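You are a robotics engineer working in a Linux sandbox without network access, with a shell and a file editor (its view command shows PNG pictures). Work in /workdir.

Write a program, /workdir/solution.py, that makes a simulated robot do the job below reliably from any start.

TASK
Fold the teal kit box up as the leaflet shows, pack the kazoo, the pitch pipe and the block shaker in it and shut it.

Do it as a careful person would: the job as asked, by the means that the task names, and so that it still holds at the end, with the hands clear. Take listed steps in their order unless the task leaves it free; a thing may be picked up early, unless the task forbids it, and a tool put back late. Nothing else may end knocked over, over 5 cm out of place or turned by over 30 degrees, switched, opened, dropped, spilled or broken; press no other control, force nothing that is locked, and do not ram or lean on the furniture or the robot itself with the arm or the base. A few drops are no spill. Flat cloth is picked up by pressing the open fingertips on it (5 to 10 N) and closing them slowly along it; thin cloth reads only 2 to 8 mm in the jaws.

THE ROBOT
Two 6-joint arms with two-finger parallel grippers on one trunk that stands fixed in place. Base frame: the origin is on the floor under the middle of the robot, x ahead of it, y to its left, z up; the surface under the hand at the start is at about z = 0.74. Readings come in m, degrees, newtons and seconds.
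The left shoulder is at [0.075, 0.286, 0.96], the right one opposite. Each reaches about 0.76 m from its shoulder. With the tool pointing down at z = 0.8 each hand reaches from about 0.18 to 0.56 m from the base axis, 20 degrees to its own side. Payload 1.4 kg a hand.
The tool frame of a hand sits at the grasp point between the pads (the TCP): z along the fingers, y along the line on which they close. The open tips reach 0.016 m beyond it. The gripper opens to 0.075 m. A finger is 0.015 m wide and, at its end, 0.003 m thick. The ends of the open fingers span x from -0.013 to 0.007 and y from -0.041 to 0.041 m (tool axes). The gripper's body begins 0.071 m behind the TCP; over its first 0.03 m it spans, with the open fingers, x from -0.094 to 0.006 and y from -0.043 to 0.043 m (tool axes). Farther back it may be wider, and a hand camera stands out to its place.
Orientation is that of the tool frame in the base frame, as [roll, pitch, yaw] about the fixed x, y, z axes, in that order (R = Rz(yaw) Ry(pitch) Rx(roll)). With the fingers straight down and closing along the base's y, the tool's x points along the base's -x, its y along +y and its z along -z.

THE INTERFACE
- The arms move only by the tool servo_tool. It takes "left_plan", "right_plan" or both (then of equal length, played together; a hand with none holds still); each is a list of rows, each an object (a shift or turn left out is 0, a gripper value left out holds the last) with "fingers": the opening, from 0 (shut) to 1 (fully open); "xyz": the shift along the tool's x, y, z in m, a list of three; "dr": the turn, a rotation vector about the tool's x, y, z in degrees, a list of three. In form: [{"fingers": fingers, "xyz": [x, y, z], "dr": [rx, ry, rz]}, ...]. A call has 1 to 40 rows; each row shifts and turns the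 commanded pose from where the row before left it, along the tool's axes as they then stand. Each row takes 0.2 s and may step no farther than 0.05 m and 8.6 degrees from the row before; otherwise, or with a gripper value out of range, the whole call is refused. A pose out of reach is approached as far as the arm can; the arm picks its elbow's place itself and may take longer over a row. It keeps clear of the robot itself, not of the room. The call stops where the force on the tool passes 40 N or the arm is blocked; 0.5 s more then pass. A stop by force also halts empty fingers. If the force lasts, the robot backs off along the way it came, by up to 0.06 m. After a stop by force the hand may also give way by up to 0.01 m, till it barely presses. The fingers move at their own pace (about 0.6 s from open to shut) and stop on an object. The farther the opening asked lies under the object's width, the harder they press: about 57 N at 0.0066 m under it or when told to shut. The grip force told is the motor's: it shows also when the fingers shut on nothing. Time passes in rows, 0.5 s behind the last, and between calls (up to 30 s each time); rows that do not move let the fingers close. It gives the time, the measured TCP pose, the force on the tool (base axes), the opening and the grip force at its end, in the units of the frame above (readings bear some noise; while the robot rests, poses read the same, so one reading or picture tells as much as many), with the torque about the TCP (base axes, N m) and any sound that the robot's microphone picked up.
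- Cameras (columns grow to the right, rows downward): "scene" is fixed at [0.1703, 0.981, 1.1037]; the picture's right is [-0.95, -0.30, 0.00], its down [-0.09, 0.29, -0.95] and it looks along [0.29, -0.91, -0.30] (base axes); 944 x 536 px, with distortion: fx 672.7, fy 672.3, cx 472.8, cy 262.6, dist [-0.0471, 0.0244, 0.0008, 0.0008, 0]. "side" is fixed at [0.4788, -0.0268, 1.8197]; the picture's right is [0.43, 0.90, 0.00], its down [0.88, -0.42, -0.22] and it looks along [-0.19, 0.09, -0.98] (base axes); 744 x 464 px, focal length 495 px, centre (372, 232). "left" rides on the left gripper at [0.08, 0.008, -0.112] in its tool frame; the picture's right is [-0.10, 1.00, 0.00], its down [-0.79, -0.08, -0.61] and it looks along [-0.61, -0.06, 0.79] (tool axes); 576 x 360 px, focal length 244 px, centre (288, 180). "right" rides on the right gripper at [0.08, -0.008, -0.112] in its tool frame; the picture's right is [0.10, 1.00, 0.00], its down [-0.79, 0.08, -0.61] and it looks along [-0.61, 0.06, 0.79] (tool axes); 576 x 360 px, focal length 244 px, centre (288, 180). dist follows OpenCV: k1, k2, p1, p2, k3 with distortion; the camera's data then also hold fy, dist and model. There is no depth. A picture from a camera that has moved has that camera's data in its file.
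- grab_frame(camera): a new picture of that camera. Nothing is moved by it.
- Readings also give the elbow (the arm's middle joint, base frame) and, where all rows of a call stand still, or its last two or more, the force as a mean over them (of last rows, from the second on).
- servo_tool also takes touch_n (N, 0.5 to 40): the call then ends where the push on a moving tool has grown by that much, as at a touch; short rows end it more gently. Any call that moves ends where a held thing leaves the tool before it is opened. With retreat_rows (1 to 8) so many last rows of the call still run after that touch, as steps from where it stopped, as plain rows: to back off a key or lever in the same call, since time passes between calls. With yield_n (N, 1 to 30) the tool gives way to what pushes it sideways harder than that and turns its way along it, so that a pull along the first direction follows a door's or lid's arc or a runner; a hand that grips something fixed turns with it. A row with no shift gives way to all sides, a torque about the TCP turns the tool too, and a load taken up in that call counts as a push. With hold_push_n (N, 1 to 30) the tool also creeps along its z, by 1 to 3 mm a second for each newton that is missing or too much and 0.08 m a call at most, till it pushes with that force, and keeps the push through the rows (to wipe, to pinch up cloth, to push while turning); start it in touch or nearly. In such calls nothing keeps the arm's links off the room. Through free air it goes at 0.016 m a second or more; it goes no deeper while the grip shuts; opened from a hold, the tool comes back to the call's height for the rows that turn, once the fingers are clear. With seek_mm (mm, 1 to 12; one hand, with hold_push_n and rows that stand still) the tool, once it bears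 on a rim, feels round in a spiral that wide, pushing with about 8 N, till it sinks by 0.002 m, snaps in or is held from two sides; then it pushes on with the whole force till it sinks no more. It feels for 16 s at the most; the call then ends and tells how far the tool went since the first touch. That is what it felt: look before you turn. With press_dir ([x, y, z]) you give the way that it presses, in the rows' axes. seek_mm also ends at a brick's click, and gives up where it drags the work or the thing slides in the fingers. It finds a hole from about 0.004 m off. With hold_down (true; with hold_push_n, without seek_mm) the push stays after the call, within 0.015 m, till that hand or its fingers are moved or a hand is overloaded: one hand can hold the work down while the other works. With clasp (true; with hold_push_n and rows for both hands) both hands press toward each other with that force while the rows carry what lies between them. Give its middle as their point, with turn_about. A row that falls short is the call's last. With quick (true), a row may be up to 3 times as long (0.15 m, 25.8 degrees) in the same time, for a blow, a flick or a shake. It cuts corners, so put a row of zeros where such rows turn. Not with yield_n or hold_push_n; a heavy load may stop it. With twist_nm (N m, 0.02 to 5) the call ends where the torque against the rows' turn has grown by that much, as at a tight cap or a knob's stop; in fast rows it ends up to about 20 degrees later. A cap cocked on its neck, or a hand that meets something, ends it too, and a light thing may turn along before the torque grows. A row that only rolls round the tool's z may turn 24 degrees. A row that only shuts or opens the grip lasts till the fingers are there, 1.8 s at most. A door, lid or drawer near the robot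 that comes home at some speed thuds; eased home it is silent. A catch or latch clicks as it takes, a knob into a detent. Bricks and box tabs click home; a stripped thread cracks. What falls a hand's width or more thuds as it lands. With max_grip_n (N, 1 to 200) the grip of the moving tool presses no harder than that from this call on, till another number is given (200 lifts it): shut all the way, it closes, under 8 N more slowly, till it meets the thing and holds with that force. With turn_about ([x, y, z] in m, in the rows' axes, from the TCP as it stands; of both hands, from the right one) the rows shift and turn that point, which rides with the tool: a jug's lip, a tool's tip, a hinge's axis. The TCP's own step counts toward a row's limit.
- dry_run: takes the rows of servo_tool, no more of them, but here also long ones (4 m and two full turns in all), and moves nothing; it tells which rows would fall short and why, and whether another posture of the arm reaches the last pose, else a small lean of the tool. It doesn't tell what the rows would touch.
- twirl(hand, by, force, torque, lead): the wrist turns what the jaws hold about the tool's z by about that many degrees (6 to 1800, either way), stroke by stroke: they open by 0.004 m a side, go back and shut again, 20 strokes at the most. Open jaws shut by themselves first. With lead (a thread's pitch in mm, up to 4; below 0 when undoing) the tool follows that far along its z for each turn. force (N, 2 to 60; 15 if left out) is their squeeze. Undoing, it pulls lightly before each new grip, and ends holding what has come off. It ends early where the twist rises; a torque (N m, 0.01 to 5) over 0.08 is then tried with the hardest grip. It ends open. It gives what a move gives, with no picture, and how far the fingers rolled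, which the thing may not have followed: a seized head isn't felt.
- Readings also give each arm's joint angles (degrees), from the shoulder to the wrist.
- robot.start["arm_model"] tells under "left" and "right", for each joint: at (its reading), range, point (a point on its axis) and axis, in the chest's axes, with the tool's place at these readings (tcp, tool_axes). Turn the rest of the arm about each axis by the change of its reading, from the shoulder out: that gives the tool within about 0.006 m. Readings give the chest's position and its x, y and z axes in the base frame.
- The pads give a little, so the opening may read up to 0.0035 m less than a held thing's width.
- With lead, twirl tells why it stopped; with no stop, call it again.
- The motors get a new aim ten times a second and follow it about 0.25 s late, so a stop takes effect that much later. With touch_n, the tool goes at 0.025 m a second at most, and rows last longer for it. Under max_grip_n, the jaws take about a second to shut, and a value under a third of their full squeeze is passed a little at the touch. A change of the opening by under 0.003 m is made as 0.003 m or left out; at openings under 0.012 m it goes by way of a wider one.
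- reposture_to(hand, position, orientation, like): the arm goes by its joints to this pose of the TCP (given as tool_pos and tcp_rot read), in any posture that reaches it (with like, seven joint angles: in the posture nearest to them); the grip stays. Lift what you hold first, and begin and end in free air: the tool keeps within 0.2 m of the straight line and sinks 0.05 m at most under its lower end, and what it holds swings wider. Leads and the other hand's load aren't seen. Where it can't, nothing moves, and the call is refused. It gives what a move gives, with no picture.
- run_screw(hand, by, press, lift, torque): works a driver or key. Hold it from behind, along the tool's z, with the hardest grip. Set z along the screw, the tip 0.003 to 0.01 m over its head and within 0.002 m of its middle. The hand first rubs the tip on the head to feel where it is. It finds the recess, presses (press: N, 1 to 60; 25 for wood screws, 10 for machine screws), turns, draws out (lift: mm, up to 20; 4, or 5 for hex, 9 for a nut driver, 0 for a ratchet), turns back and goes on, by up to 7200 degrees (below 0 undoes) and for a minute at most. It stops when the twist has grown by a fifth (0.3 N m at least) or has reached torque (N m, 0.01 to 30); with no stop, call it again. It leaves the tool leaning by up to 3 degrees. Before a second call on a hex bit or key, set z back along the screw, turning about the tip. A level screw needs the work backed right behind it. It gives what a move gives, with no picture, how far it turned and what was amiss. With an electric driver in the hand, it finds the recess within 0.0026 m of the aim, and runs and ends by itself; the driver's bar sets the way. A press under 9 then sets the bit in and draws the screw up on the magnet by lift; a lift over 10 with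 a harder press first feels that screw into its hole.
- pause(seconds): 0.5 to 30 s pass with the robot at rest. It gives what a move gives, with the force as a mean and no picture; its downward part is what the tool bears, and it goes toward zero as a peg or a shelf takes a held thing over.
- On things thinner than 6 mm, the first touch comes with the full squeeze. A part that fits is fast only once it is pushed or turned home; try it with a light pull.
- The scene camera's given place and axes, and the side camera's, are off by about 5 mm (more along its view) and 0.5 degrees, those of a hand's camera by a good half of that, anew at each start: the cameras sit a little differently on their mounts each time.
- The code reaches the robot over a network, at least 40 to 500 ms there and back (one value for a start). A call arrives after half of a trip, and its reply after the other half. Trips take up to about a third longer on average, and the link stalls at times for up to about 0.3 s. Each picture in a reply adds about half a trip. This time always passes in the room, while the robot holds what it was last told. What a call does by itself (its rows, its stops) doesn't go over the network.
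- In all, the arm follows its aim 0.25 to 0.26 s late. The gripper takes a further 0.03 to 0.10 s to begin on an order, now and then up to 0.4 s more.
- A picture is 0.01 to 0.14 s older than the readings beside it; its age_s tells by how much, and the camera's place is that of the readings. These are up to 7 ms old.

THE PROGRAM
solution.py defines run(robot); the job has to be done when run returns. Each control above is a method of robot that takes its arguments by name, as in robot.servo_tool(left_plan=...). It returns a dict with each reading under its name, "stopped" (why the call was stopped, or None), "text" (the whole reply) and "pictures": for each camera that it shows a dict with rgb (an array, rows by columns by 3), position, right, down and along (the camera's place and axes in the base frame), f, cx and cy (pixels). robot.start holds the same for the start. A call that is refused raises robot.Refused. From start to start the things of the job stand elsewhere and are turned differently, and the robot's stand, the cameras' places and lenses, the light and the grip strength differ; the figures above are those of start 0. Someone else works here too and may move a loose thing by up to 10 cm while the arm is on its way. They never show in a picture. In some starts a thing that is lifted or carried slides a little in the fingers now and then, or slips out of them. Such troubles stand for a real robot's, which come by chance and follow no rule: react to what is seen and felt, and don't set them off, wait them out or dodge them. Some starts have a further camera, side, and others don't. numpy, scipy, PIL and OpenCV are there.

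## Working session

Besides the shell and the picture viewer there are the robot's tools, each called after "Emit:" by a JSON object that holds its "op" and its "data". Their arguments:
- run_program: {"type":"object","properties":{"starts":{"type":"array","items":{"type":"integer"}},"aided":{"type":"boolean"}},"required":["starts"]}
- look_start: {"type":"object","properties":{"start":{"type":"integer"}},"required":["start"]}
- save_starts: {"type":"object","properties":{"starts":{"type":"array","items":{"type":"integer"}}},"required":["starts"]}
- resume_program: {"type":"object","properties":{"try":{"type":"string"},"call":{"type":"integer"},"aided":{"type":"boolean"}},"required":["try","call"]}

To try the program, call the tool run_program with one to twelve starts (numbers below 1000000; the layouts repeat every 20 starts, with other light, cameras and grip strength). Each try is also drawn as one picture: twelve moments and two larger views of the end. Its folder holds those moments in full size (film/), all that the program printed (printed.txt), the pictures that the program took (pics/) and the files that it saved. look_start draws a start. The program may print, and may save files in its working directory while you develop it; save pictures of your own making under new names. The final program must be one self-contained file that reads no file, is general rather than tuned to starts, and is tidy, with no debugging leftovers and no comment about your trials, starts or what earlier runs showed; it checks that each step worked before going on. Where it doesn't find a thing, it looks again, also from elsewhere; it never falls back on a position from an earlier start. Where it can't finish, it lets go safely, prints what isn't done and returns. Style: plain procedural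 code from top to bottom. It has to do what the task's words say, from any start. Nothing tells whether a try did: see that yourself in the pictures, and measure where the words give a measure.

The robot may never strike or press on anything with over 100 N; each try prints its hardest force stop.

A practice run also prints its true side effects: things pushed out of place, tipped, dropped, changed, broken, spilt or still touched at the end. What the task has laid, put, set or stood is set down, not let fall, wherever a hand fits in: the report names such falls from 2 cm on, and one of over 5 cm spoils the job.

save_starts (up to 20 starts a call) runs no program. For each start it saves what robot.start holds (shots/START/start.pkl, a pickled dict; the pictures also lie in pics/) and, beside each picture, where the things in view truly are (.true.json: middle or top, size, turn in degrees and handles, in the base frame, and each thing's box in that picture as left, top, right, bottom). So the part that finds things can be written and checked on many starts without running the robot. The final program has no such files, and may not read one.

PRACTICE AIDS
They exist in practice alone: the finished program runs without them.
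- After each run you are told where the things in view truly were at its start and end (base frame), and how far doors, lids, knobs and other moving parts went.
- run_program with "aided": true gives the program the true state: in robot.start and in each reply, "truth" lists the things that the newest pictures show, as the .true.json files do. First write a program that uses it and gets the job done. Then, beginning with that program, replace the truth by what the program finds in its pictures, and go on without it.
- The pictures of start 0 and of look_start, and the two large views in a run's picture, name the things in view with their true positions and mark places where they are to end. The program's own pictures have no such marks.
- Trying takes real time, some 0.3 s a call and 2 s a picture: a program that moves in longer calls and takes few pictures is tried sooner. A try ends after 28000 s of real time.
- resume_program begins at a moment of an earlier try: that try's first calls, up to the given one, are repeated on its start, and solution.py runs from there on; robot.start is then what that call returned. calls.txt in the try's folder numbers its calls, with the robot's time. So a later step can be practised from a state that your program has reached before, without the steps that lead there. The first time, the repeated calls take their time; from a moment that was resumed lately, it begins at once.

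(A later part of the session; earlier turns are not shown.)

```bash
cd /workdir && cat src/c_find.py src/f_main.py src/z_dev.py
```

```text
# ---------------------------------------------------------------- finding things

# Length and width of each instrument, and the heights between which its colour shows, in mm.
ITEMS = {'pitch pipe': (52, 52, (16, 18)), 'kazoo': (108, 22, (0, 13)), 'block shaker': (70, 34, (0, 30))}
SHAPES = {**ITEMS, 'kazoo cap': (21, 21, (16, 24))}


def from_above(picture, layer, centre, half, step, height):
    """A picture's layer redrawn on a level plane (mm), rows along x and columns along y; 0 where it isn't seen."""
    ticks = np.arange(-half, half + 1, step)
    x, y = np.meshgrid(centre[0] + ticks, centre[1] + ticks, indexing='ij')
    points = np.stack([x, y, np.full(x.shape, height)], -1) * MM + TABLE_Z * UP
    p, R = camera_pose(picture)
    pixels = project(picture, p, R, points).astype(np.float32)
    return cv2.remap(layer * picture['usable'], pixels, None, cv2.INTER_LINEAR) * ((points - p) @ R[:, 2] > 0.03)


def match_shape(pictures, layers, outlines, yaws, centre, half, step, height):
    """Score (1 at best), x, y and yaw at which a flat shape covers the layers' evidence and its surroundings don't."""
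    total = sum(from_above(picture, layer, centre, half, step, height) for picture, layer in zip(pictures, layers))
    seen = sum(from_above(picture, 1, centre, half, step, height) for picture in pictures)
    evidence = (total / np.maximum(seen, 1)).astype(np.float32)
    size = max(np.linalg.norm(outline, axis=1).max() for outline in outlines)
    band = int(np.ceil((8 + size / 20) / step))
    radius = int(size / step) + band + 2
    best = (-1, 0, 0, 0)
    for yaw in yaws:
        shape = np.zeros((2 * radius + 1, 2 * radius + 1), np.float32)
        for outline in outlines:
            corners = (outline @ turn([0, 0, yaw])[:2, :2].T)[:, ::-1] / step + radius
            cv2.fillPoly(shape, [np.round(corners * 16).astype(np.int32)], 1, shift=4)
        ring = cv2.dilate(shape, cv2.getStructuringElement(cv2.MORPH_ELLIPSE, (2 * band + 1, 2 * band + 1))) - shape
        inside, around = (cv2.filter2D(evidence, -1, part / part.sum(), borderType=cv2.BORDER_CONSTANT) for part in (shape, ring))
        scores = np.minimum(inside, -around) / 2 + (inside - around) / 4
        row, column = np.unravel_index(scores.argmax(), scores.shape)
        best = max(best, (scores.max(), centre[0] - half + row * step, centre[1] - half + column * step, yaw))
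    return best


def find_box(pictures):
    """Search the whole table for the box's outline; put the estimate there, and tell if it was found."""
    outlines = [on_panel(name, np.c_[panel[3], np.zeros(len(panel[3]))])[:, :2] for name, panel in PANELS.items()]
    score, *place = match_shape(pictures, [picture['teal'] for picture in pictures], outlines,
                                range(-60, 61, 3), (400, 100), 600, 5, CARD)
    if score > 0.3:
        S['est'][BOX] = place
        box_may_have_moved(15, 4)
    return score > 0.3


def look(hand, waypoint, *creases):
    """Look at the box from a waypoint, or failing that from places near it; measure its place and these creases."""
    side = 1 if hand == 'left' else -1
    for shift in ((0, 0, 0), (-10, 25, 50), (-20, -25, 100), (-30, 60, 20)):
        p = waypoint[0] + np.array(shift) * [1, side, 1] * MM
        try:
            travel(hand, (p, leant(hand, [p], waypoint[1]), 75, NO_PUSH))
        except Failed:
            continue
        picture = grab(hand)
        if S['mounted'].count(hand) < 2 and learn_mount(picture):
            S['mounted'].append(hand)
        box_may_have_moved(3, 1)
        known = S['est'].copy(), S['cov'].copy()
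        if fit_box(picture, creases) or (find_box([picture]) and fit_box(picture, creases)):
            return picture
        S['est'], S['cov'] = known
    raise Failed('the box does not look as it should')


def look_over_box():
    look('left', at((-10, 70, 140), aim(0)))


def hues(picture):
    """Logarithms of red over green and of green over blue, and the latter's value for the table's wood."""
    logs = np.log(cv2.GaussianBlur(picture['rgb'].astype(np.float32), (0, 0), 0.8) + 8)
    red, yellow = logs[..., 0] - logs[..., 1], logs[..., 1] - logs[..., 2]
    wood = (red > 0.03) & (red < 0.45) & (yellow > 0.18) & (yellow < 0.7)
    return red, yellow, np.median(yellow[wood]) if wood.any() else 0.35


def item_evidence(picture, name):
    """From -1 to 1, how far each pixel has the colour of this instrument."""
    red, yellow, wood = hues(picture)
    cap = cv2.morphologyEx((red - 0.55) / 0.1, cv2.MORPH_CLOSE, np.ones((21, 21)))
    if name == 'pitch pipe':
        margin = np.min([(0.6 * wood - yellow) / 0.06, (0.25 - abs(red)) / 0.08, (picture['green'] - 22) / 8], 0)
    elif name == 'block shaker':
        margin = np.min([red - 0.6 * wood - 0.13, red - 0.75 * yellow - 0.04, yellow - 0.03, 1.3 - red], 0) / 0.06
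    elif name == 'kazoo':
        around = cv2.medianBlur(np.clip(100 * yellow, 0, 255).astype(np.uint8), 61) / 100
        pale = np.minimum((yellow - around - 0.18) / 0.08, np.maximum((yellow - wood - 0.2) / 0.15, 0))   # under glare
        body = np.min([np.maximum((yellow - 0.9) / 0.2, pale), (0.6 - red) / 0.1, (red + 0.2) / 0.1], 0)
        margin = np.maximum(body, np.minimum(cap, 0))
    else:
        margin = cap
    return np.clip(margin, -1, 1).astype(np.float32)


def footprint(name):
    """An instrument's outline, lengthwise along x."""
    circle = [(np.cos(a), np.sin(a)) for a in np.linspace(0, 2 * np.pi, 24)]
    corners = {'kazoo': [(1, 1), (0, 1), (-1, 0.4), (-1, -0.4), (0, -1), (1, -1)],
               'block shaker': [(1, 1), (-1, 1), (-1, -1), (1, -1)]}
    return np.array(corners.get(name, circle)) * SHAPES[name][:2] / 2


def shadow(name, picture, xy, yaw):
    """The outline, about its middle, of the piece of table that an instrument at this place hides from a camera."""
    eye = camera_pose(picture)[0] / MM - [*xy, TABLE_Z / MM]
    outline = footprint(name) @ turn([0, 0, yaw])[:2, :2].T
    points = [eye[:2] + (outline - eye[:2]) * eye[2] / (eye[2] - height) for height in SHAPES[name][2]]
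    return cv2.convexHull(np.concatenate(points).astype(np.float32))[:, 0]


def spot_item(name, pictures, centre, half, step):
    """x, y (mm) and yaw of an instrument within half of centre, or None.

    It is sought as a flat shape and then fitted as a solid. The kazoo's middle is told by its red cap.
    """
    span = {'kazoo': 360, 'block shaker': 180}.get(name, 1)
    layers = [item_evidence(picture, name) for picture in pictures]
    rough, *xy, _ = match_shape(pictures, layers, [footprint(name)], range(0, span, 6), centre, half, step, np.mean(SHAPES[name][2]))
    score, *place = max(match_shape([picture], [layer], [shadow(name, picture, xy, yaw)], [0], xy, 130, 1.5, 0)[:3] + (yaw,)
                        for picture, layer in zip(pictures, layers) for yaw in range(0, span, 3))
    if rough < 0.2 or max(rough, score) < 0.42:
        return None
    if name == 'kazoo':
        cap = spot_item('kazoo cap', pictures, place[:2], 75, 1.5)
        return None if cap is None else np.r_[cap[:2], place[2]]
    return np.array(place, float)


def look_down_on(hand, xy, yaw, height):
    """A picture that has a place of the table (mm) in the clear, above the fingers."""
    p = np.array([*xy, height]) * MM + TABLE_Z * UP
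    p[0] = np.clip(p[0], 0.27, 0.5)
    travel(hand, (p, leant(hand, [p], aim(yaw)), 75, NO_PUSH))
    return grab(hand)


def survey(names, least=2):
    """Look over the table on the right from at least so many sides, till these instruments are found; tell the pictures."""
    pictures, around = [], (S['est'][BOX][0] + 20, min(S['est'][BOX][1] - 330, -170))
    for shift, yaw in (((-60, 0), 0), ((0, -30), 75), ((70, 0), 10), ((0, 40), -55), ((-70, 130), 45), ((-70, -130), -20)):
        pictures.append(look_down_on('right', np.add(around, shift), yaw, 200))
        if len(pictures) >= least:
            S['items'].update({name: spot_item(name, pictures, (570, -130), 372, 3) for name in names})
            if all(S['items'][name] is not None for name in names):
                break
    return pictures


def bare_table(pictures, centre, half, step):
    """A map round a place (mm) of where any of the pictures shows the table's wood."""
    bare = 0
    for picture in pictures:
        red, yellow, wood = hues(picture)
        wooden = (yellow > 0.5 * wood) & (yellow < 0.85) & (red > 0) & (red < 0.75 * yellow + 0.04)
        bare = np.maximum(bare, from_above(picture, wooden.astype(np.float32), centre, half, step, 0))
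    return bare


def bare_spots(pictures):
    """Places (mm) in easy reach of the right hand that have nothing near but instruments, the handiest first."""
    centre, half, step = np.array([410, -290]), 180, 5
    places = centre - half + step * np.moveaxis(np.indices((2 * half // step + 1,) * 2), 0, -1)
    bare = bare_table(pictures, centre, half, step)
    for name, place in S['items'].items():
        if place is not None:
            bare[np.linalg.norm(places - place[:2], axis=2) < ITEMS[name][0] / 2 + 25] = 1
    roomy = (cv2.blur(bare, (23, 25)) > 0.93) & (abs(places - centre) <= [80, 100]).all(2)
    return sorted(places[roomy], key=lambda spot: np.linalg.norm(spot - [370, -210]))


def free_table_beyond(pictures):
    """How far from the robot (x, mm) the table is bare behind the blank, where the leaflet stands."""
    origin, axes = box_frame()
    blank = (origin / MM + RIM @ axes.T)[:, 0].max()
    free = bare_table(pictures, (blank, origin[1] / MM), 120, 2)[65:].mean(1) > 0.7
    return blank + 10 + 2 * np.argmin(np.r_[free, False])


# ---------------------------------------------------------------- the job

# Views from which each hand learns its arm's offsets: shift from the box's middle (mm), and orientation.
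VIEWS = {'left': [((-20, 60, 170), aim(0)), ((0, 100, 110), aim(-70)), ((0, 20, 100), aim(55))],
         'right': [((-10, -70, 170), aim(30)), ((0, -90, 100), aim(90, (15, 0))), ((-20, -100, 100), aim(0, (10, 10)))]}


def get_bearings():
    """Find the blank, learn from it where the hands truly are, and find the instruments and the free table."""
    pictures = [grab(camera) for camera in S['robot'].start['pictures']]
    park('right')
    for xy in ((330, 250), (330, 20), (450, 150), None):
        if find_box(pictures):
            break
        if xy is None:
            raise Failed('the box is not to be seen')
        pictures.append(look_down_on('left', xy, 0, 230))
    middle = np.array([np.clip(S['est'][BOX][0], 320, 420), S['est'][BOX][1], 0])
    for hand, views in VIEWS.items():
        pictures = [look(hand, ((middle + shift) * MM + TABLE_Z * UP, R)) for shift, R in views]
        if hand == 'left':
            S['room'] = free_table_beyond(pictures)
            park('left')
    S['bare spots'] = bare_spots(survey(list(ITEMS)))


def let_go():
    """Put back what the right hand carries, open both hands and take them out of the way."""
    for hand in reversed(HANDS):
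        try:
            if hand == 'right' and S['source'] and gap_of(hand) > 10:
                set_down(*S['source'])
            lift(hand, 120, min(75, gap_of(hand) + 20) if gap_of(hand) > 0.5 else None)
            park(hand)
        except Failed as why:
            print(f'The {hand} hand is not clear: {why}.')
    S['source'] = None
    box_may_have_moved(8, 3)


STEPS = [('find the box and the instruments', get_bearings),
         ('make room for the folding', make_room),
         ('fold the sides up', raise_sides),
         ('fold the front ears in', fold_front_ears),
         ('fold the back ears in', fold_back_ears),
         ('crease the inner wall', crease_inner_wall),
         ('fold the front wall up', raise_front_wall),
         ('lock the inner wall', lock_front_wall),
         ("fold the lid's wings and flap up", raise_wings_and_flap),
         ('square the back ears', square_back_ears),
         ('fold the back wall up', raise_back_wall),
         ('pack the instruments', pack),
         ('shut the lid', shut)]


def run(robot):
    begin(robot)
    for number, (what, step) in enumerate(STEPS):
        for attempt in range(4):
            S['again'] = attempt > 0
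            try:
                step()
                break
            except Failed as why:
                print(f'Trying to {what}: {why}.')
                let_go()
        else:
            print('Not done: ' + '; '.join(what for what, _ in STEPS[number:]) + '.')
            return
    print('The box is folded, packed and shut.')


# ---------------------------------------------------------------- DEV ONLY
import pickle, os, re, builtins, sys, time as _time
from PIL import Image
np.set_printoptions(precision=1, suppress=True, linewidth=200)
TN = {'left side': 'near side', 'right side': 'far side', 'left front ear': 'near front ear', 'right front ear': 'far front ear',
      'left back ear': 'near back ear', 'right back ear': 'far back ear', 'left lid wing': 'near wing', 'right lid wing': 'far wing'}
SHORT = {'near side': 'nS', 'far side': 'fS', 'near front ear': 'nFE', 'far front ear': 'fFE', 'near back ear': 'nBE', 'far back ear': 'fBE',
         'front wall': 'FW', 'wall top': 'WT', 'inner wall': 'IW', 'back wall': 'BW', 'lid': 'L', 'near wing': 'nW', 'far wing': 'fW', 'lid flap': 'LF'}
D = {'n': 0, 'truth': {}, 'calls': 0, 'fresh': set(), 'last': {}, 't0': _time.time(), 'notes': []}
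def log(*a, f='log.txt'):
    with open(f, 'a') as h: builtins.print(*a, file=h)
def print(*a): log('!!', *a)
def true_angles(): return {n: t['now'] for n, t in D['truth'].items() if 'now' in t}
def true_box():
    b = D['truth'].get('teal kit box'); return np.array([b['centre'][0] * 1000, b['centre'][1] * 1000, b['yaw']]) if b else np.full(3, np.nan)
def true_item(n):
    b = D['truth'].get(n); return np.array([b['centre'][0] * 1000, b['centre'][1] * 1000, b['yaw'] % 180, b['centre'][2] * 1000 - 740, b['tilt']]) if b else np.full(5, np.nan)
def angs(a): return ' '.join(f'{SHORT[n]}{v:.0f}' for n, v in a.items() if abs(v) > 0.5)
class Spy:
    def __init__(s, robot): s.r = robot; s.start = robot.start; s.Refused = robot.Refused; s.see(robot.start)
    def see(s, r):
        D['fresh'] = set()
        for t in r.get('truth') or []:
            n = t['name'].replace('teal kit box ', ''); D['truth'][TN.get(n, n)] = t; D['fresh'].add(TN.get(n, n))
    def __getattr__(s, k):
        def f(**kw):
            r = getattr(s.r, k)(**kw)
            if k == 'dry_run':
                D['dry'] = D.get('dry', 0) + 1; D['calls'] += D.get('drycount', 1)
                if 'short' in r['text']: log('   dry', sys._getframe(3).f_code.co_name, r['text'][:170], f='trace.txt')
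                return r
            D['calls'] += 1; s.see(r)
            if k == 'grab_frame': return r
            if 'out of reach' in r['text'] or r['stopped']: log('   TEXT', ' / '.join(l for l in r['text'].splitlines() if 'reach' in l or 'stop' in l)[:330])
            fr, chain = sys._getframe(1), []
            while fr and fr.f_code.co_name != 'run':
                if fr.f_code.co_name not in ('send', 'play', 'move', 'w', 'wait', '<listcomp>', '_look', '_pinch', 'exp', 'go'): chain.append(f'{fr.f_code.co_name}:{fr.f_lineno}')
                fr = fr.f_back
            keep_, S['reply'] = S['reply'], r
            a = true_angles(); ch = {n: v for n, v in a.items() if abs(v - D['last'].get(n, 0)) > 0.7}; D['last'].update(ch)
            hs = [h for h in HANDS if h + '_plan' in kw]
            log(D['calls'], f"{r['time']:.0f}s", '<'.join(chain[:2]), '|', ' '.join(f'{SHORT[n]}{v:.0f}' for n, v in ch.items()), '| B', true_box(),
                *[f"| {h[0]}{tip_in_box(h)} g{gap_of(h):.1f}/{r[h + '_grasp_force']:.0f} F{(np.array(r[h + '_force']) @ box_frame()[1]).round()}" for h in hs],
                *[l for l in r['text'].splitlines() if 'heard' in l], r['stopped'] or '', f='trace.txt')
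            if D.get('pinch') and k == 'servo_tool':
                ph, crease = 'left', D['pinch']; inward = np.cross([*PANELS[crease][2], 0.0], UP); y = box_frame()[1].T @ tip_pose(ph)[1][:, 1]
                i = (tip_in_box(ph) - [*PANELS[crease][1], 0]) @ inward + abs(y @ inward) * gap_of(ph) / 2
                if r[ph + '_force'][2] > 8: D['notes'].append(f"i{i:.0f} g{gap_of(ph):.0f} F{r[ph + '_force'][2]:.0f} A{a.get(crease, 0):.0f}" + (f"+{a.get('wall top', 0):.0f}" if crease == 'inner wall' else ''))
            S['reply'] = keep_
            for l in r['text'].splitlines():
                if 'heard' in l: log('   SOUND', l)
            return r
        return f
def say(tag='', hands=()):
    log(f"[{D['calls']} {S['reply']['time']:.0f}s real {_time.time() - D['t0']:.0f}] {tag} |", angs(true_angles()), '| box', true_box(),
        *[f"| {h[0]} {tip_in_box(h)} g{gap_of(h):.1f}" for h in hands])
def overlay(c, p, R, ang, s=1.0):
    im = cv2.resize(c['rgb'], None, fx=s, fy=s, interpolation=cv2.INTER_CUBIC)
    for n, (A, t) in panel_frames(ang).items():
        o = np.array(PANELS[n][3]) @ A[:, :2].T + t + np.sign((p - t) @ A[:, 2]) * CARD / 2 * A[:, 2]
        cv2.polylines(im, [np.clip(((project(c, p, R, o) + .5) * s - .5) * 8, -1e5, 1e5).astype(np.int32)], True, (255, 0, 0), 1, cv2.LINE_AA, 3)
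    return im
def shot(cam, tag=''):
    c = S['robot'].grab_frame(camera=cam)['pictures'][cam]; im = c['rgb']
    if cam not in HANDS:
        o, B = box_frame(); ctr = o + B @ [0, D.get('focus', 0), 0.05]; uv = project(c, c['position'], camera_axes(c), ctr); w = 0.27 * c['f'] / np.linalg.norm(ctr - c['position'])
        im = np.array(Image.fromarray(im).resize((640, 400), Image.BICUBIC) if w > 400 else Image.fromarray(im).crop((int(uv[0] - w), int(uv[1] - w * .625), int(uv[0] + w), int(uv[1] + w * .625))).resize((640, 400), Image.BICUBIC))
    keep(im, tag)
def keep(im, tag):
    os.makedirs('v', exist_ok=True); Image.fromarray(im).save(f"v/{D['calls']:03d}_{tag.replace(' ', '_')}.png")
def state(): return {k: v for k, v in S.items() if k != 'robot'}
def dump(name):
    pickle.dump(({**state(), 'reply': {k: v for k, v in S['reply'].items() if k != 'pictures'}}, D), open(f'st_{name}.pkl', 'wb'))
def restore(robot, path):
    s, d = pickle.load(open(path, 'rb')); S.update({'loose': None, 'source': None, 'again': False, **s}); D.update(d, t0=_time.time()); S['robot'] = Spy(robot)
def slim(p): return {**{k: v for k, v in p.items() if k not in ('usable', 'level', 'share', 'green', 'teal', 'rgb')}, 'png': cv2.imencode('.png', p['rgb'])[1]}
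def save_case(kind, obj):
    os.makedirs('c', exist_ok=True); D['n'] += 1; pickle.dump(obj, open(f"c/{kind}_{D['calls']:03d}_{D['n']}.pkl", 'wb'))
_fit_box, _spot_item, _pinch, _begin, _free, _let_go = fit_box, spot_item, pinch, begin, free_table_beyond, let_go
def fit_box(picture, creases=()):
    before = pickle.loads(pickle.dumps({k: S[k] for k in ('est', 'cov', 'angles', 'arm', 'loose')})); S['fit'] = None
    ok = _fit_box(picture, creases); f = S['fit']; a = true_angles()
    save_case('fit', dict(S=before, picture=slim(picture), creases=list(creases), angles=a, box=true_box(), ok=ok))
    log(f"  {D['calls']} fit {picture['hand'][0]} {'ok' if ok else 'BAD'}", *([f'{f[3]}/{f[5]} d{f[6][:3].round()}', ' '.join(f'{SHORT[c]}{f[2][c]:.0f}/{a.get(c, np.nan):.0f}(n{n})' for c, n in zip(creases, f[7]))] if f else []),
        'box', S['est'][BOX].round(), 'err', (S['est'][BOX] - true_box()).round())
    return ok
def spot_item(name, pictures, centre, half, step):
    r = _spot_item(name, pictures, centre, half, step); t = true_item(name)
    if name not in ITEMS: return r
    save_case('spot', dict(S={k: S[k] for k in ('est', 'cov', 'angles', 'arm')}, pictures=[slim(p) for p in pictures], name=name, args=(centre, half, step), true=t))
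    if r is not None or not np.abs(t[:2] - centre).max() > half: log(f"  {D['calls']} spot {name[:5]} n{len(pictures)}", r, 'true', t)
    return r
def pinch(name, *a):
    D['pinch'] = name; D['notes'] = []
    try: _pinch(name, *a)
    finally: D['pinch'] = None; log('     pinch', SHORT[name], ' | '.join(D['notes']), f"bias {S['landing'].get(name, 0):.0f}")
def begin(robot): _begin(Spy(robot))
_lid_opening = lid_opening
def lid_opening():
    r = _lid_opening(); a = true_angles(); log(f"  {D['calls']} LID open {r:.0f} true {180 - a['lid'] - a['back wall']:.1f} LF{a['lid flap']:.0f}"); return r
def free_table_beyond(pictures):
    r = _free(pictures); l = D['truth'].get('leaflet')
    save_case('free', dict(S={k: S[k] for k in ('est', 'cov', 'angles', 'arm')}, pictures=[slim(p) for p in pictures], leaflet=l))
    log(f'  room {r:.0f}', l and (l['centre'], l['size'], l['yaw'])); return r
def let_go():
    say('FAILED', HANDS); shot('scene', 'failed'); _let_go()
def _wrap(i, step):
    def w():
        step(); say(f'== {i} {step.__name__}'); dump(str(i))
        if i >= 7: shot('scene', step.__name__); dump(str(i))
        log(f"   resume {i} at {D['calls']}")
    return w
STEPS = [(what, _wrap(i, step)) for i, (what, step) in enumerate(STEPS)]
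_run = run
def go(robot, first=0, last=99, path=None):
    global STEPS, begin
    STEPS = STEPS[first:last + 1]
    if path: begin = lambda robot: restore(robot, path)
    _run(robot)
def run(robot):
    import traceback
    try: exp(robot)
    except Exception as e:
        log('ERR', repr(e), [f'{f.name}:{f.line[:70]}' for f in traceback.extract_tb(e.__traceback__)[1:]][-4:])
        try: say('end'); shot('scene', 'err')
        except Exception: pass
def same_start(run, step): return f"/workdir/runs/{run:03d}_start{os.getcwd().split('start')[-1]}/st_{step}.pkl"
```

```bash
cd /workdir && cat src/d_fold.py
```

```text
# ---------------------------------------------------------------- folding

FOLD_X = -48         # mm along the front wall at which the right hand folds the inner wall over
FLAP_REST = 53       # degrees at which the lid's flap is left, so that it will press on the front wall
ROLL = 34            # degrees by which the hand rolls about its inner fingertip in a pinch
# Flaps that the left hand raises from the table: its yaw, and the middle of the flap's free edge.
FLAPS = {'far side': (-90, (126.6, 0)), 'near side': (-90, (-126.6, 0)), 'inner wall': (0, (-15, -180.8)),
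         'far wing': (-90, (113.5, 226)), 'near wing': (-90, (-113.5, 226)), 'lid flap': (0, (0, 331.2))}
# Ears: the hand that sweeps them round, and its yaw.
EARS = {'near front ear': ('right', -45), 'far front ear': ('right', -60),
        'near back ear': ('left', 50), 'far back ear': ('left', 65)}


def slide_once(goal, spots):
    """Press a fingertip of each hand on its spot of the card, and slide the box towards goal (x, y, yaw)."""
    first = S['est'][BOX].copy()

    def tip(hand, share, height=0):
        origin, axes = box_frame(first + share * (goal - first))
        return origin + axes @ [*spots[hand], 1 + height] * MM

    leans = {hand: leant(hand, [tip(hand, share, height) for share in (0, 1) for height in (0, 75)], R)
             for hand, R in (('left', aim(0, (-12, 0))), ('right', aim(20, (25, 0))))}
    for hand in HANDS:
        travel(hand, (tip(hand, 0, 75), leans[hand], 0, NO_PUSH))
    move(step=20, **{hand: [(tip(hand, 0, 12), leans[hand], 0, NO_PUSH)] for hand in HANDS})
    move(step=3, **{hand: [(tip(hand, 0), leans[hand], 0, -push * UP) for push in (0, 1.5, 3, 3, 6)] for hand in HANDS})
    landed = {hand: (tip_pose(hand)[0] - tip(hand, 0)) * [1, 1, 0] for hand in HANDS}
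    ways = {hand: unit(tip(hand, 1) - tip(hand, 0)) for hand in HANDS}
    move(step=5, rest=2, **{hand: [(tip(hand, share) + landed[hand], leans[hand], 0, 3 * ways[hand] - 6 * UP)
                                   for share in np.linspace(0, 1, 5)] for hand in HANDS})
    for _ in range(3):
        lags = {hand: (tip(hand, 1) + landed[hand] + 0.004 * ways[hand] - tip_pose(hand)[0]) * [1, 1, 0] for hand in HANDS}
        if max(lags[hand] @ ways[hand] for hand in HANDS) < 0.0025:
            break
        move(step=2, rest=1, **{hand: [(S['hand'][hand]['goal'][0] + np.clip(lags[hand], -0.008, 0.008), leans[hand], 0,
                                        S['hand'][hand]['push'])] for hand in HANDS})
    ends = {hand: np.r_[tip_pose(hand)[0][:2], tip(hand, 1)[2]] for hand in HANDS}
    move(step=12, **{hand: [(ends[hand] + height * MM * UP, leans[hand], 0, -push * UP)
                            for height, push in ((0, 6), (0, 0), (75, 0))] for hand in HANDS})
    S['est'][BOX] = first + 0.95 * (goal - first)
    box_may_have_moved(5 + 0.1 * np.linalg.norm((goal - first)[:2]), 3)


def slide_box(goal, left, right):
    """Slide the box till it stands near goal (x, y, yaw), with the hands on the card's middle line at these y."""
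    for slack in (1, 1, 1.3, 1.6, 2, 2):
        look_over_box()
        if (abs(goal - S['est'][BOX]) < slack * np.array([7, 18, 3.5])).all():
            return
        x = np.clip(330 - min(goal[0], S['est'][BOX][0]), -20, 45)
        slide_once(np.array(goal, float), {'left': (max(x, 10), left), 'right': (x, right)})
        park('right')
    raise Failed('the box does not slide to where it can be folded')


def pinch(name, inside, top):
    """One stroke that pins the card with one fingertip, so far inside a crease, and bends the flap towards top degrees.

    The outer pad takes the flap's edge and the hand rolls about the inner fingertip. Each stroke leaves the flap
    steeper; once its edge slides up the pad, closing the fingers lays it over. The card sets while it is held.
    """
    hand, (yaw, middle) = 'left', FLAPS[name]
    axis = np.array([*PANELS[name][2], 0.0])
    inward = np.cross(axis, UP)
    depth = (np.array([*PANELS[name][1], 0]) - [*middle, 0]) @ inward
    hinge = np.array([*middle, 2.0]) + depth * inward
    edge = on_panel(name, (*middle, 0))
    outside, high = max(0, (hinge - edge) @ inward), edge[2]
    flat = high < 16
    inside = min(inside, 29, 71 - depth) if flat else min(inside, 67 - outside)
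    squeeze, weight, shove = (21, 24, 6) if flat else (8, 20, 2)   # a fresh crease is stiff
    wide = min(75, inside + outside + 9 + high / 5)
    cos = np.cos(np.radians(ROLL))
    R = aim(yaw) @ tipped(hand, [at(hinge + (inside - wide / 2) * inward + z * UP, aim(yaw)) for z in (0, 70)])

    def pose(roll, gap, order, push=weight, z=0, side=0):
        Q = turn(axis * roll)
        pin = hinge + (inside + S['landing'].get(name, 0)) * inward + (z + 7 * abs(R[2, 0])) * UP
        return at(pin - Q @ inward * gap / 2, Q @ R, order, side * inward - push * UP)

    def go(*poses, **how):
        move(**how, **{hand: poses})

    def pinned():
        closing = box_frame()[1].T @ tip_pose(hand)[1][:, 1]
        return (tip_in_box(hand) - hinge) @ inward + abs(closing @ inward) * gap_of(hand) / 2

    def gap_at(degrees):
        if degrees < 90 + ROLL:
            return (pinned() - 2.5) * cos + depth * np.cos(np.radians(degrees - ROLL))
        slope = np.radians(176 - degrees)
        return ((pinned() - 2.5) * np.sin(slope) - CARD / 2 * np.cos(slope)) / np.sin(slope + np.radians(ROLL))

    go(pose(-2, wide, wide, 0, high + 20), pose(-2, wide, wide, 0, 7), step=15, grip=200)
    for again in (True, False):
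        settle(hand)
        go(*(pose(-2, wide, wide, push, -1) for push in (0, 1.5, 3, 4.5)), pose(-2, wide, wide, 15), step=3)
        miss = inside - pinned()
        if not again or abs(miss) < 3.5:
            break
        lifted = [pose(-2, wide, wide, 0), pose(-2, wide, wide, 0, 7)]
        S['landing'][name] = np.clip(S['landing'].get(name, 0) + 0.7 * miss, -7, 7)
        go(*lifted, pose(-2, wide, wide, 0, 7), step=3)
    steep = inside * cos + depth * np.cos(np.radians(min(top - ROLL, 60)))
    steep = min(steep, 0.95 * depth) if flat else steep
    go(pose(-2, max(steep, inside + outside), steep, weight - 3), step=2.5, grip=squeeze, rest=4)
    rolls = np.r_[np.arange(-1.2, 10, 0.8), np.arange(10, ROLL + 0.1, 1.5)] if flat else np.arange(1, ROLL + 0.1, 3)
    gaps = inside * np.cos(np.radians(rolls)) + np.sqrt(np.maximum(0, depth ** 2 - (high + inside * np.sin(np.radians(rolls))) ** 2))
    go(*(pose(roll, max(steep, gap), steep, side=shove) for roll, gap in zip(rolls, gaps)), rest=3)
    if gap_of(hand) < steep + 2 and not flat and top > 100:
        upright = gap_at(min(top, 115))
        go(pose(ROLL, upright, upright, side=2), step=1, rest=4)
        if gap_of(hand) < upright + 3 and top > 115 and pinned() > inside - 7:
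            go(pose(ROLL, gap_at(top), None, side=2), step=2)
            send({hand: [{'fingers': gap_at(top) / 75}] + [{}] * 6}, 13)
        wait(6)
    wait(7)
    go(*(pose(ROLL, gap, gap, 12) for gap in np.linspace(gap_of(hand), wide, 6)[1:]),
       pose(ROLL, wide, wide, 0), pose(ROLL, wide, wide, 0, 15), pose(0, wide, wide, 0, 70), step=8, grip=200)
    box_may_have_moved(*((4, 1) if holds('right') else (12, 3)))


def raise_flap(name, inside, top, enough):
    """Pinch a flap till it stays at this angle by itself."""
    (yaw, (x, y)), first = FLAPS[name], S['est'][BOX].copy()
    view = (0.6 * x, y) if yaw else (x, y - 55 * np.sign(y))
    for _ in range(12):
        look('left', at((*view, 80), aim(yaw)), *S['angles'].keys() & [name])
        if S['angles'].setdefault(name, 0) >= enough:
            return
        if (abs(S['est'][BOX] - first) > [25, 40, 9]).any():
            raise Failed('the box has slid from its place')
        try:
            pinch(name, inside, top)
        except Stopped:
            lift('left', 70, 75)
            box_may_have_moved(8, 3)
    raise Failed(f'the {name} does not stay up')


def sweep_ear(name, past):
    """Sweep an ear round with the shut fingers, well past its place, and keep it there till it sets."""
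    hand, yaw = EARS[name]
    across, along = np.sign(np.mean(PANELS[name][3], 0))
    radius = np.ptp(np.array(PANELS[name][3])[:, 1]) - 19

    def spot(degrees, clear=0, above=0):
        point = (across * (81.5 + 18), PANELS[name][1][1] + along * radius, -8 - clear)
        return at(on_panel(name, point, {**S['angles'], name: degrees}) + above * UP, aim(yaw))[0]

    start = min(angle(name), 75)
    R = leant(hand, [spot(start, 22, 50), spot(90), spot(140)], at((0, 0, 0), aim(yaw))[1])
    travel(hand, (spot(start, 22, 50), R, 0, NO_PUSH))
    move(step=10, **{hand: [(spot(start, 22), R, 0, NO_PUSH)]})
    move(step=6, **{hand: [(spot(degrees), R, 0, NO_PUSH) for degrees in np.linspace(start, past, 15)]})
    wait(12)
    move(step=10, **{hand: [(p, R, 0, NO_PUSH) for p in [*map(spot, (140, 125, 110, 95, 80)), spot(72, 5)]]})
    lift(hand)


def look_at_ears(names):
    """Measure a pair of ears from the middle line of the box."""
    if EARS[names[0]][0] == 'left':
        look('left', at((0, 100, 110), aim(-80, (-10, 0))), *names)
    else:
        look('right', at((0, -100, 110), aim(85, (15, 0))), *names)


def fold_ears(names, enough):
    """Sweep these ears till each stays in by itself; the other hand has to hold the box."""
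    for past in (156, 162, 168):
        for name in names:
            if angle(name) < enough:
                sweep_ear(name, past)
                S['angles'][name] = 80
        look_at_ears(names)
        if min(angle(name) for name in names) >= enough:
            break
    if min(angle(name) for name in names) < enough - 12:
        raise Failed('an ear does not stay in')


def pull_front_wall():
    """Take the inner wall by its faces, pull the front wall upright by it, and keep it so till the crease sets."""
    def pose(wall, bent, gap=0, depth=30, push=(0, 0)):
        folded = {'front wall': wall, 'wall top': 0.15 * bent, 'inner wall': 0.85 * bent}
        return at(on_panel('inner wall', (-15, -180.8 + depth, 0), folded), aim(0, (90 - wall - bent, 0)), gap, (0, *push))

    wall, bent = angle('front wall'), angle('wall top', 'inner wall')
    travel('right', pose(wall, bent, 45, -25))
    move(step=10, grip=200, right=[pose(wall, bent, 36, 14)])
    settle('right')
    move(step=6, right=[pose(wall, bent, 30)])
    if not 0.7 < close_on('right', 30) < 8:
        raise Failed('the fingers missed the inner wall')
    move(step=5, right=[pose(wall + (90 - wall) * s, bent * (1 - s), push=(5 * s, 3 - 2 * s)) for s in np.linspace(0.125, 1, 8)])
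    wait(8)
    S['angles'].update({'front wall': 51, 'wall top': 0, 'inner wall': 34})
    move(step=8, right=[pose(70, 20), pose(52, 38), pose(52, 38, 45), pose(52, 38, 45), pose(52, 38, 45, -20)])


def hold_side():
    """Take the far side by its faces with the left hand, which sets it upright, and press the box down by it."""
    def pose(gap, z=12):
        return at((77.5 + max(gap, 8) / 2, 38, z), R, gap)

    R = aim(-90, (-34, 0))
    R = R @ tipped('left', [pose(36, z) for z in (12, 80)])
    travel('left', pose(36, 80))
    move(step=15, grip=200, left=[pose(36, 48)])
    settle('left')
    move(step=8, left=[pose(gap) for gap in (36, 30, 24, 18, 13, 8)])
    if not 0.7 < close_on('left', 35) < 6:
        raise Failed("the fingers missed the box's side")
    move(left=[at((81.5, 38, 12), R, None, (0, 0, -10))])


def release_side():
    p, R = S['hand']['left']['goal']
    insist('left', [(p, R, 24, NO_PUSH), (p - 0.1 * R[:, 2] + 0.015 * UP, R, 24, NO_PUSH)], step=15, rest=2, grip=200)
    park('left')


def roll_inner_wall():
    """Push the inner wall over the ears with one fingertip, and squeeze it against the front wall.

    An inner wall that is curled already gives that fingertip no hold, so the other one then pushes the front wall up.
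    The two walls form a wedge between the fingertips, and the hand leans by half its angle so that they don't slip off.
    """
    def by_inner(y, z, lean, gap, push=0):
        R = aim(0, (lean, 0))
        return at(np.array([FOLD_X, y, z]) - R[:, 1] * gap / 2, R, gap, (0, 0, -push))

    def by_outer(lean, gap, push):
        R = aim(0, (lean, 0))
        return at(np.array([FOLD_X, -88, 15]) + R[:, 1] * gap / 2, R, gap, (0, 0, -push))

    if angle('front wall', 'wall top', 'inner wall') < 115:
        path = [(-148, 112, 22, 56), (-143, 72, 26, 56), (-115, 73, 33, 62), (-90, 81, 42, 68), (-70, 77, 46, 70),
                (-58, 66, 45, 64, 2), (-54, 53, 42, 56, 4), (-53, 47, 40, 52, 6)]
    else:
        path = [(-105, 125, 35, 66), (-90, 78, 46, 68), (-62, 78, 46, 68), (-46, 81, 46, 64), (-42, 74, 44, 54),
                (-50, 54, 30, 40, 2), (-53, 45, 26, 41, 5), (-53, 44, 36, 50, 6)]
    path = [by_inner(*waypoint) for waypoint in path]
    move(step=12, grip=200, right=path[:2])
    move(step=5, angle=3, right=path[2:5])
    insist('right', path[5:], step=4, angle=3)
    S['angles'].update({'wall top': 20, 'inner wall': 80})
    insist('right', [by_outer(*wedge) for wedge in ((34, 42, 6), (24, 32, 6), (12, 21, 4), (0, 15, 0))],
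           step=2, angle=2, rest=1, grip=25)
    if gap_of('right') > 19 or tip_in_box('right')[2] > 32:
        raise Failed('the inner wall does not fold down over the ears')


def press_tabs_home():
    """Tilt the hand along the folded wall till the fingers' roots bear on its top, and press the tabs into their slots.

    The fingertips in turn squeeze, which brings the tabs over the slots, and ease off, which lets the inner wall sink.
    """
    def pose(z, push, gap=None):
        return at((x, -82, z), aim(0, (0, 22)), gap, (0, 0, -push))

    x = FOLD_X
    insist('right', [pose(18, 0)], step=2, angle=3, rest=1)
    x -= np.clip(tip_in_box('right')[0] - FOLD_X, 0, 15)
    S['bearing']['right'] = ROOT
    insist('right', [pose(14, 3), pose(14, 8)], step=2, rest=1)
    for push in (13, 17, 20, 22, 23, 23, 23):
        if S['clicks'] < 2:
            insist('right', [pose(14, push)], rest=1)
            insist('right', [pose(14, push, close_on('right', 20) + 3.8)], rest=3)
    if S['clicks'] < 2:
        raise Failed("the inner wall's tabs do not click into their slots")


def slide_for_front(margin):
    """Slide the blank to where both hands work well at its front, and at least so far (mm) from the leaflet."""
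    slide_box((min(WORK_X, S['room'] - margin), FRONT_Y, 0), 115, -115)


def raise_sides():
    for name, margin in (('far side', 152), ('near side', 128)):
        if angle(name) < 72:
            slide_for_front(margin)
            hold_down('right', (0, -140, 2), aim(0, (30, 0)))
            raise_flap(name, 30, 133, 72)
            park('right')


def crease_inner_wall():
    """Bend the inner wall up, as a handle for the front wall.

    At first the fingertip pins the narrow wall top, whose own crease has to stay stiff to carry the wall over the ears.
    """
    for stroke, enough in (((6, 90), 10), ((34, 135), 60)):
        if angle('inner wall') < enough:
            slide_for_front(135)
            raise_flap('inner wall', *stroke, enough)


def fold_front_ears():
    look_over_box()
    hold_down('left', (0, 120, 2), aim(-10, (-15, 0)))
    fold_ears(['near front ear', 'far front ear'], 74)
    park('left')


def fold_back_ears():
    """Fold the back ears in, and set the near side up again, which sweeping its ears has pushed outwards."""
    look('right', at((0, -110, 110), aim(0, (15, 0))))
    hold_down('right', (0, -115, 2), aim(0, (20, 0)))
    fold_ears(['near back ear', 'far back ear'], 66)
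    places = [at((x, 20, z), aim(0))[0] for x, z in ((-112, 85), (-112, 36), (-88, 36))]
    R = leant('left', places, at((0, 0, 0), aim(-90))[1])
    travel('left', (places[0], R, 0, NO_PUSH))
    move(step=6, left=[(places[k], R, 0, NO_PUSH) for k in (1, 2, 2, 2, 1, 0)])
    park('right')
    look('left', at((0, 40, 110), aim(-90)), 'near side', 'far side')


def slide_for_lid(x, margin, yaw):
    """Slide the box to where its front wall and its lid are both in good reach, at least so far (mm) from the leaflet."""
    slide_box((min(x, S['room'] - margin), LID_Y, yaw), 245, -15)


def look_at_front():
    """Measure the box's place from the right hand; after a failed attempt, also how the front wall has been left."""
    look('right', at((-15, -165, 115), aim(0, (15, 0))), *(['front wall', 'inner wall'] if S['again'] else []))


def raise_front_wall():
    slide_for_lid(360, 120, 0)
    hold_side()
    look_at_front()
    if angle('front wall') < 35:
        pull_front_wall()


def lock_front_wall():
    """Roll the inner wall over the ears, and press till both tabs click into their slots."""
    if S['clicks'] < 2:
        if not holds('left'):
            slide_for_lid(360, 120, 0)
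            hold_side()
        look_at_front()
        roll_inner_wall()
        if S['clicks'] < 2:
            press_tabs_home()
        lift('right', 100, 30)
        park('right')
        release_side()
    S['angles'].update({'front wall': 89.5, 'wall top': 81.5, 'inner wall': 97.5, 'near side': 89, 'far side': 89,
                        'near front ear': 90, 'far front ear': 90})


def raise_wings_and_flap():
    for name, place, stroke, enough in (('far wing', (360, 140, 0), (34, 158), 86),
                                        ('near wing', (378, 108, -2), (34, 158), 86),
                                        ('lid flap', (378, 108, -2), (30, 115), 60)):
        if angle(name) < enough:
            slide_for_lid(*place)
            hold_down('right', (0, 0, 3), aim(0, (30, 0)))
            raise_flap(name, *stroke, enough)
            park('right')


def hold_front_wall():
    """Press the right hand's fingertips on the narrow top of the locked front wall."""
    y = S['landing'].get('wall top', -79.5)
    hold_down('right', (0, y, 47), aim(0, (40, 0)))
    if tip_in_box('right')[2] < 36:
        S['landing']['wall top'] = y + (2.5 if tip_in_box('right')[1] < -81 else -2.5)
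        raise Failed('the fingers missed the top of the front wall')


def square_back_ears():
    """With the sides locked upright, bend the back ears in till they let the back wall come up."""
    names = ['near back ear', 'far back ear']
    look_at_ears(names)
    if min(angle(name) for name in names) < 86:
        hold_front_wall()
        fold_ears(names, 86)


def raise_back_wall():
    """Take the lid by its flap and swing it upright, drawn straight with the back wall so that only their crease bends."""
    def pose(wall, gap=0, depth=9, pull=0, flap=None):
        flap = bent - wall / 2 if flap is None else flap
        way = np.array([0, np.cos(np.radians(wall)), np.sin(np.radians(wall))])
        return at(on_panel('lid flap', (0, 295.2 + depth, 0), {'back wall': wall, 'lid flap': flap}) + pull * way,
                  turn([wall + flap - 90, 0, 0]) @ aim(0, (0, -min(35, 15 + wall / 3))), gap, pull * way)

    for _ in range(3):
        look('left', at((0, 250, 150), aim(0)), 'back wall', 'lid flap')
        start, bent = max(0, angle('back wall')), max(angle('lid flap'), 60)
        if start > 28:
            S['angles']['lid flap'] = FLAP_REST
            lift('right', 90)
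            return
        lift('right', 75)
        hold_down('right', (0, -20, 3), aim(0, (30, 0)), 14)
        travel('left', pose(start, 50, 60))
        move(step=10, left=[pose(start, 36, 24)])
        settle('left')
        move(step=6, left=[pose(start, 22)])
        if close_on('left', 25) < 0.7:
            raise Failed("the fingers missed the lid's flap")
        move(step=6, angle=3, left=[pose(wall, pull=min(1.5, wall / 10)) for wall in np.linspace(start + 5, 90, 10)])
        wait(12)
        move(step=8, left=[pose(wall, pull=1) for wall in (80, 70, 60, 50)] + [pose(45, flap=FLAP_REST + 3)]
             + [pose(45, 45, depth, flap=FLAP_REST + 3) for depth in (9, 9, 9, 60)])
        S['angles']['back wall'] = 40
    raise Failed('the back wall does not stay up')
```

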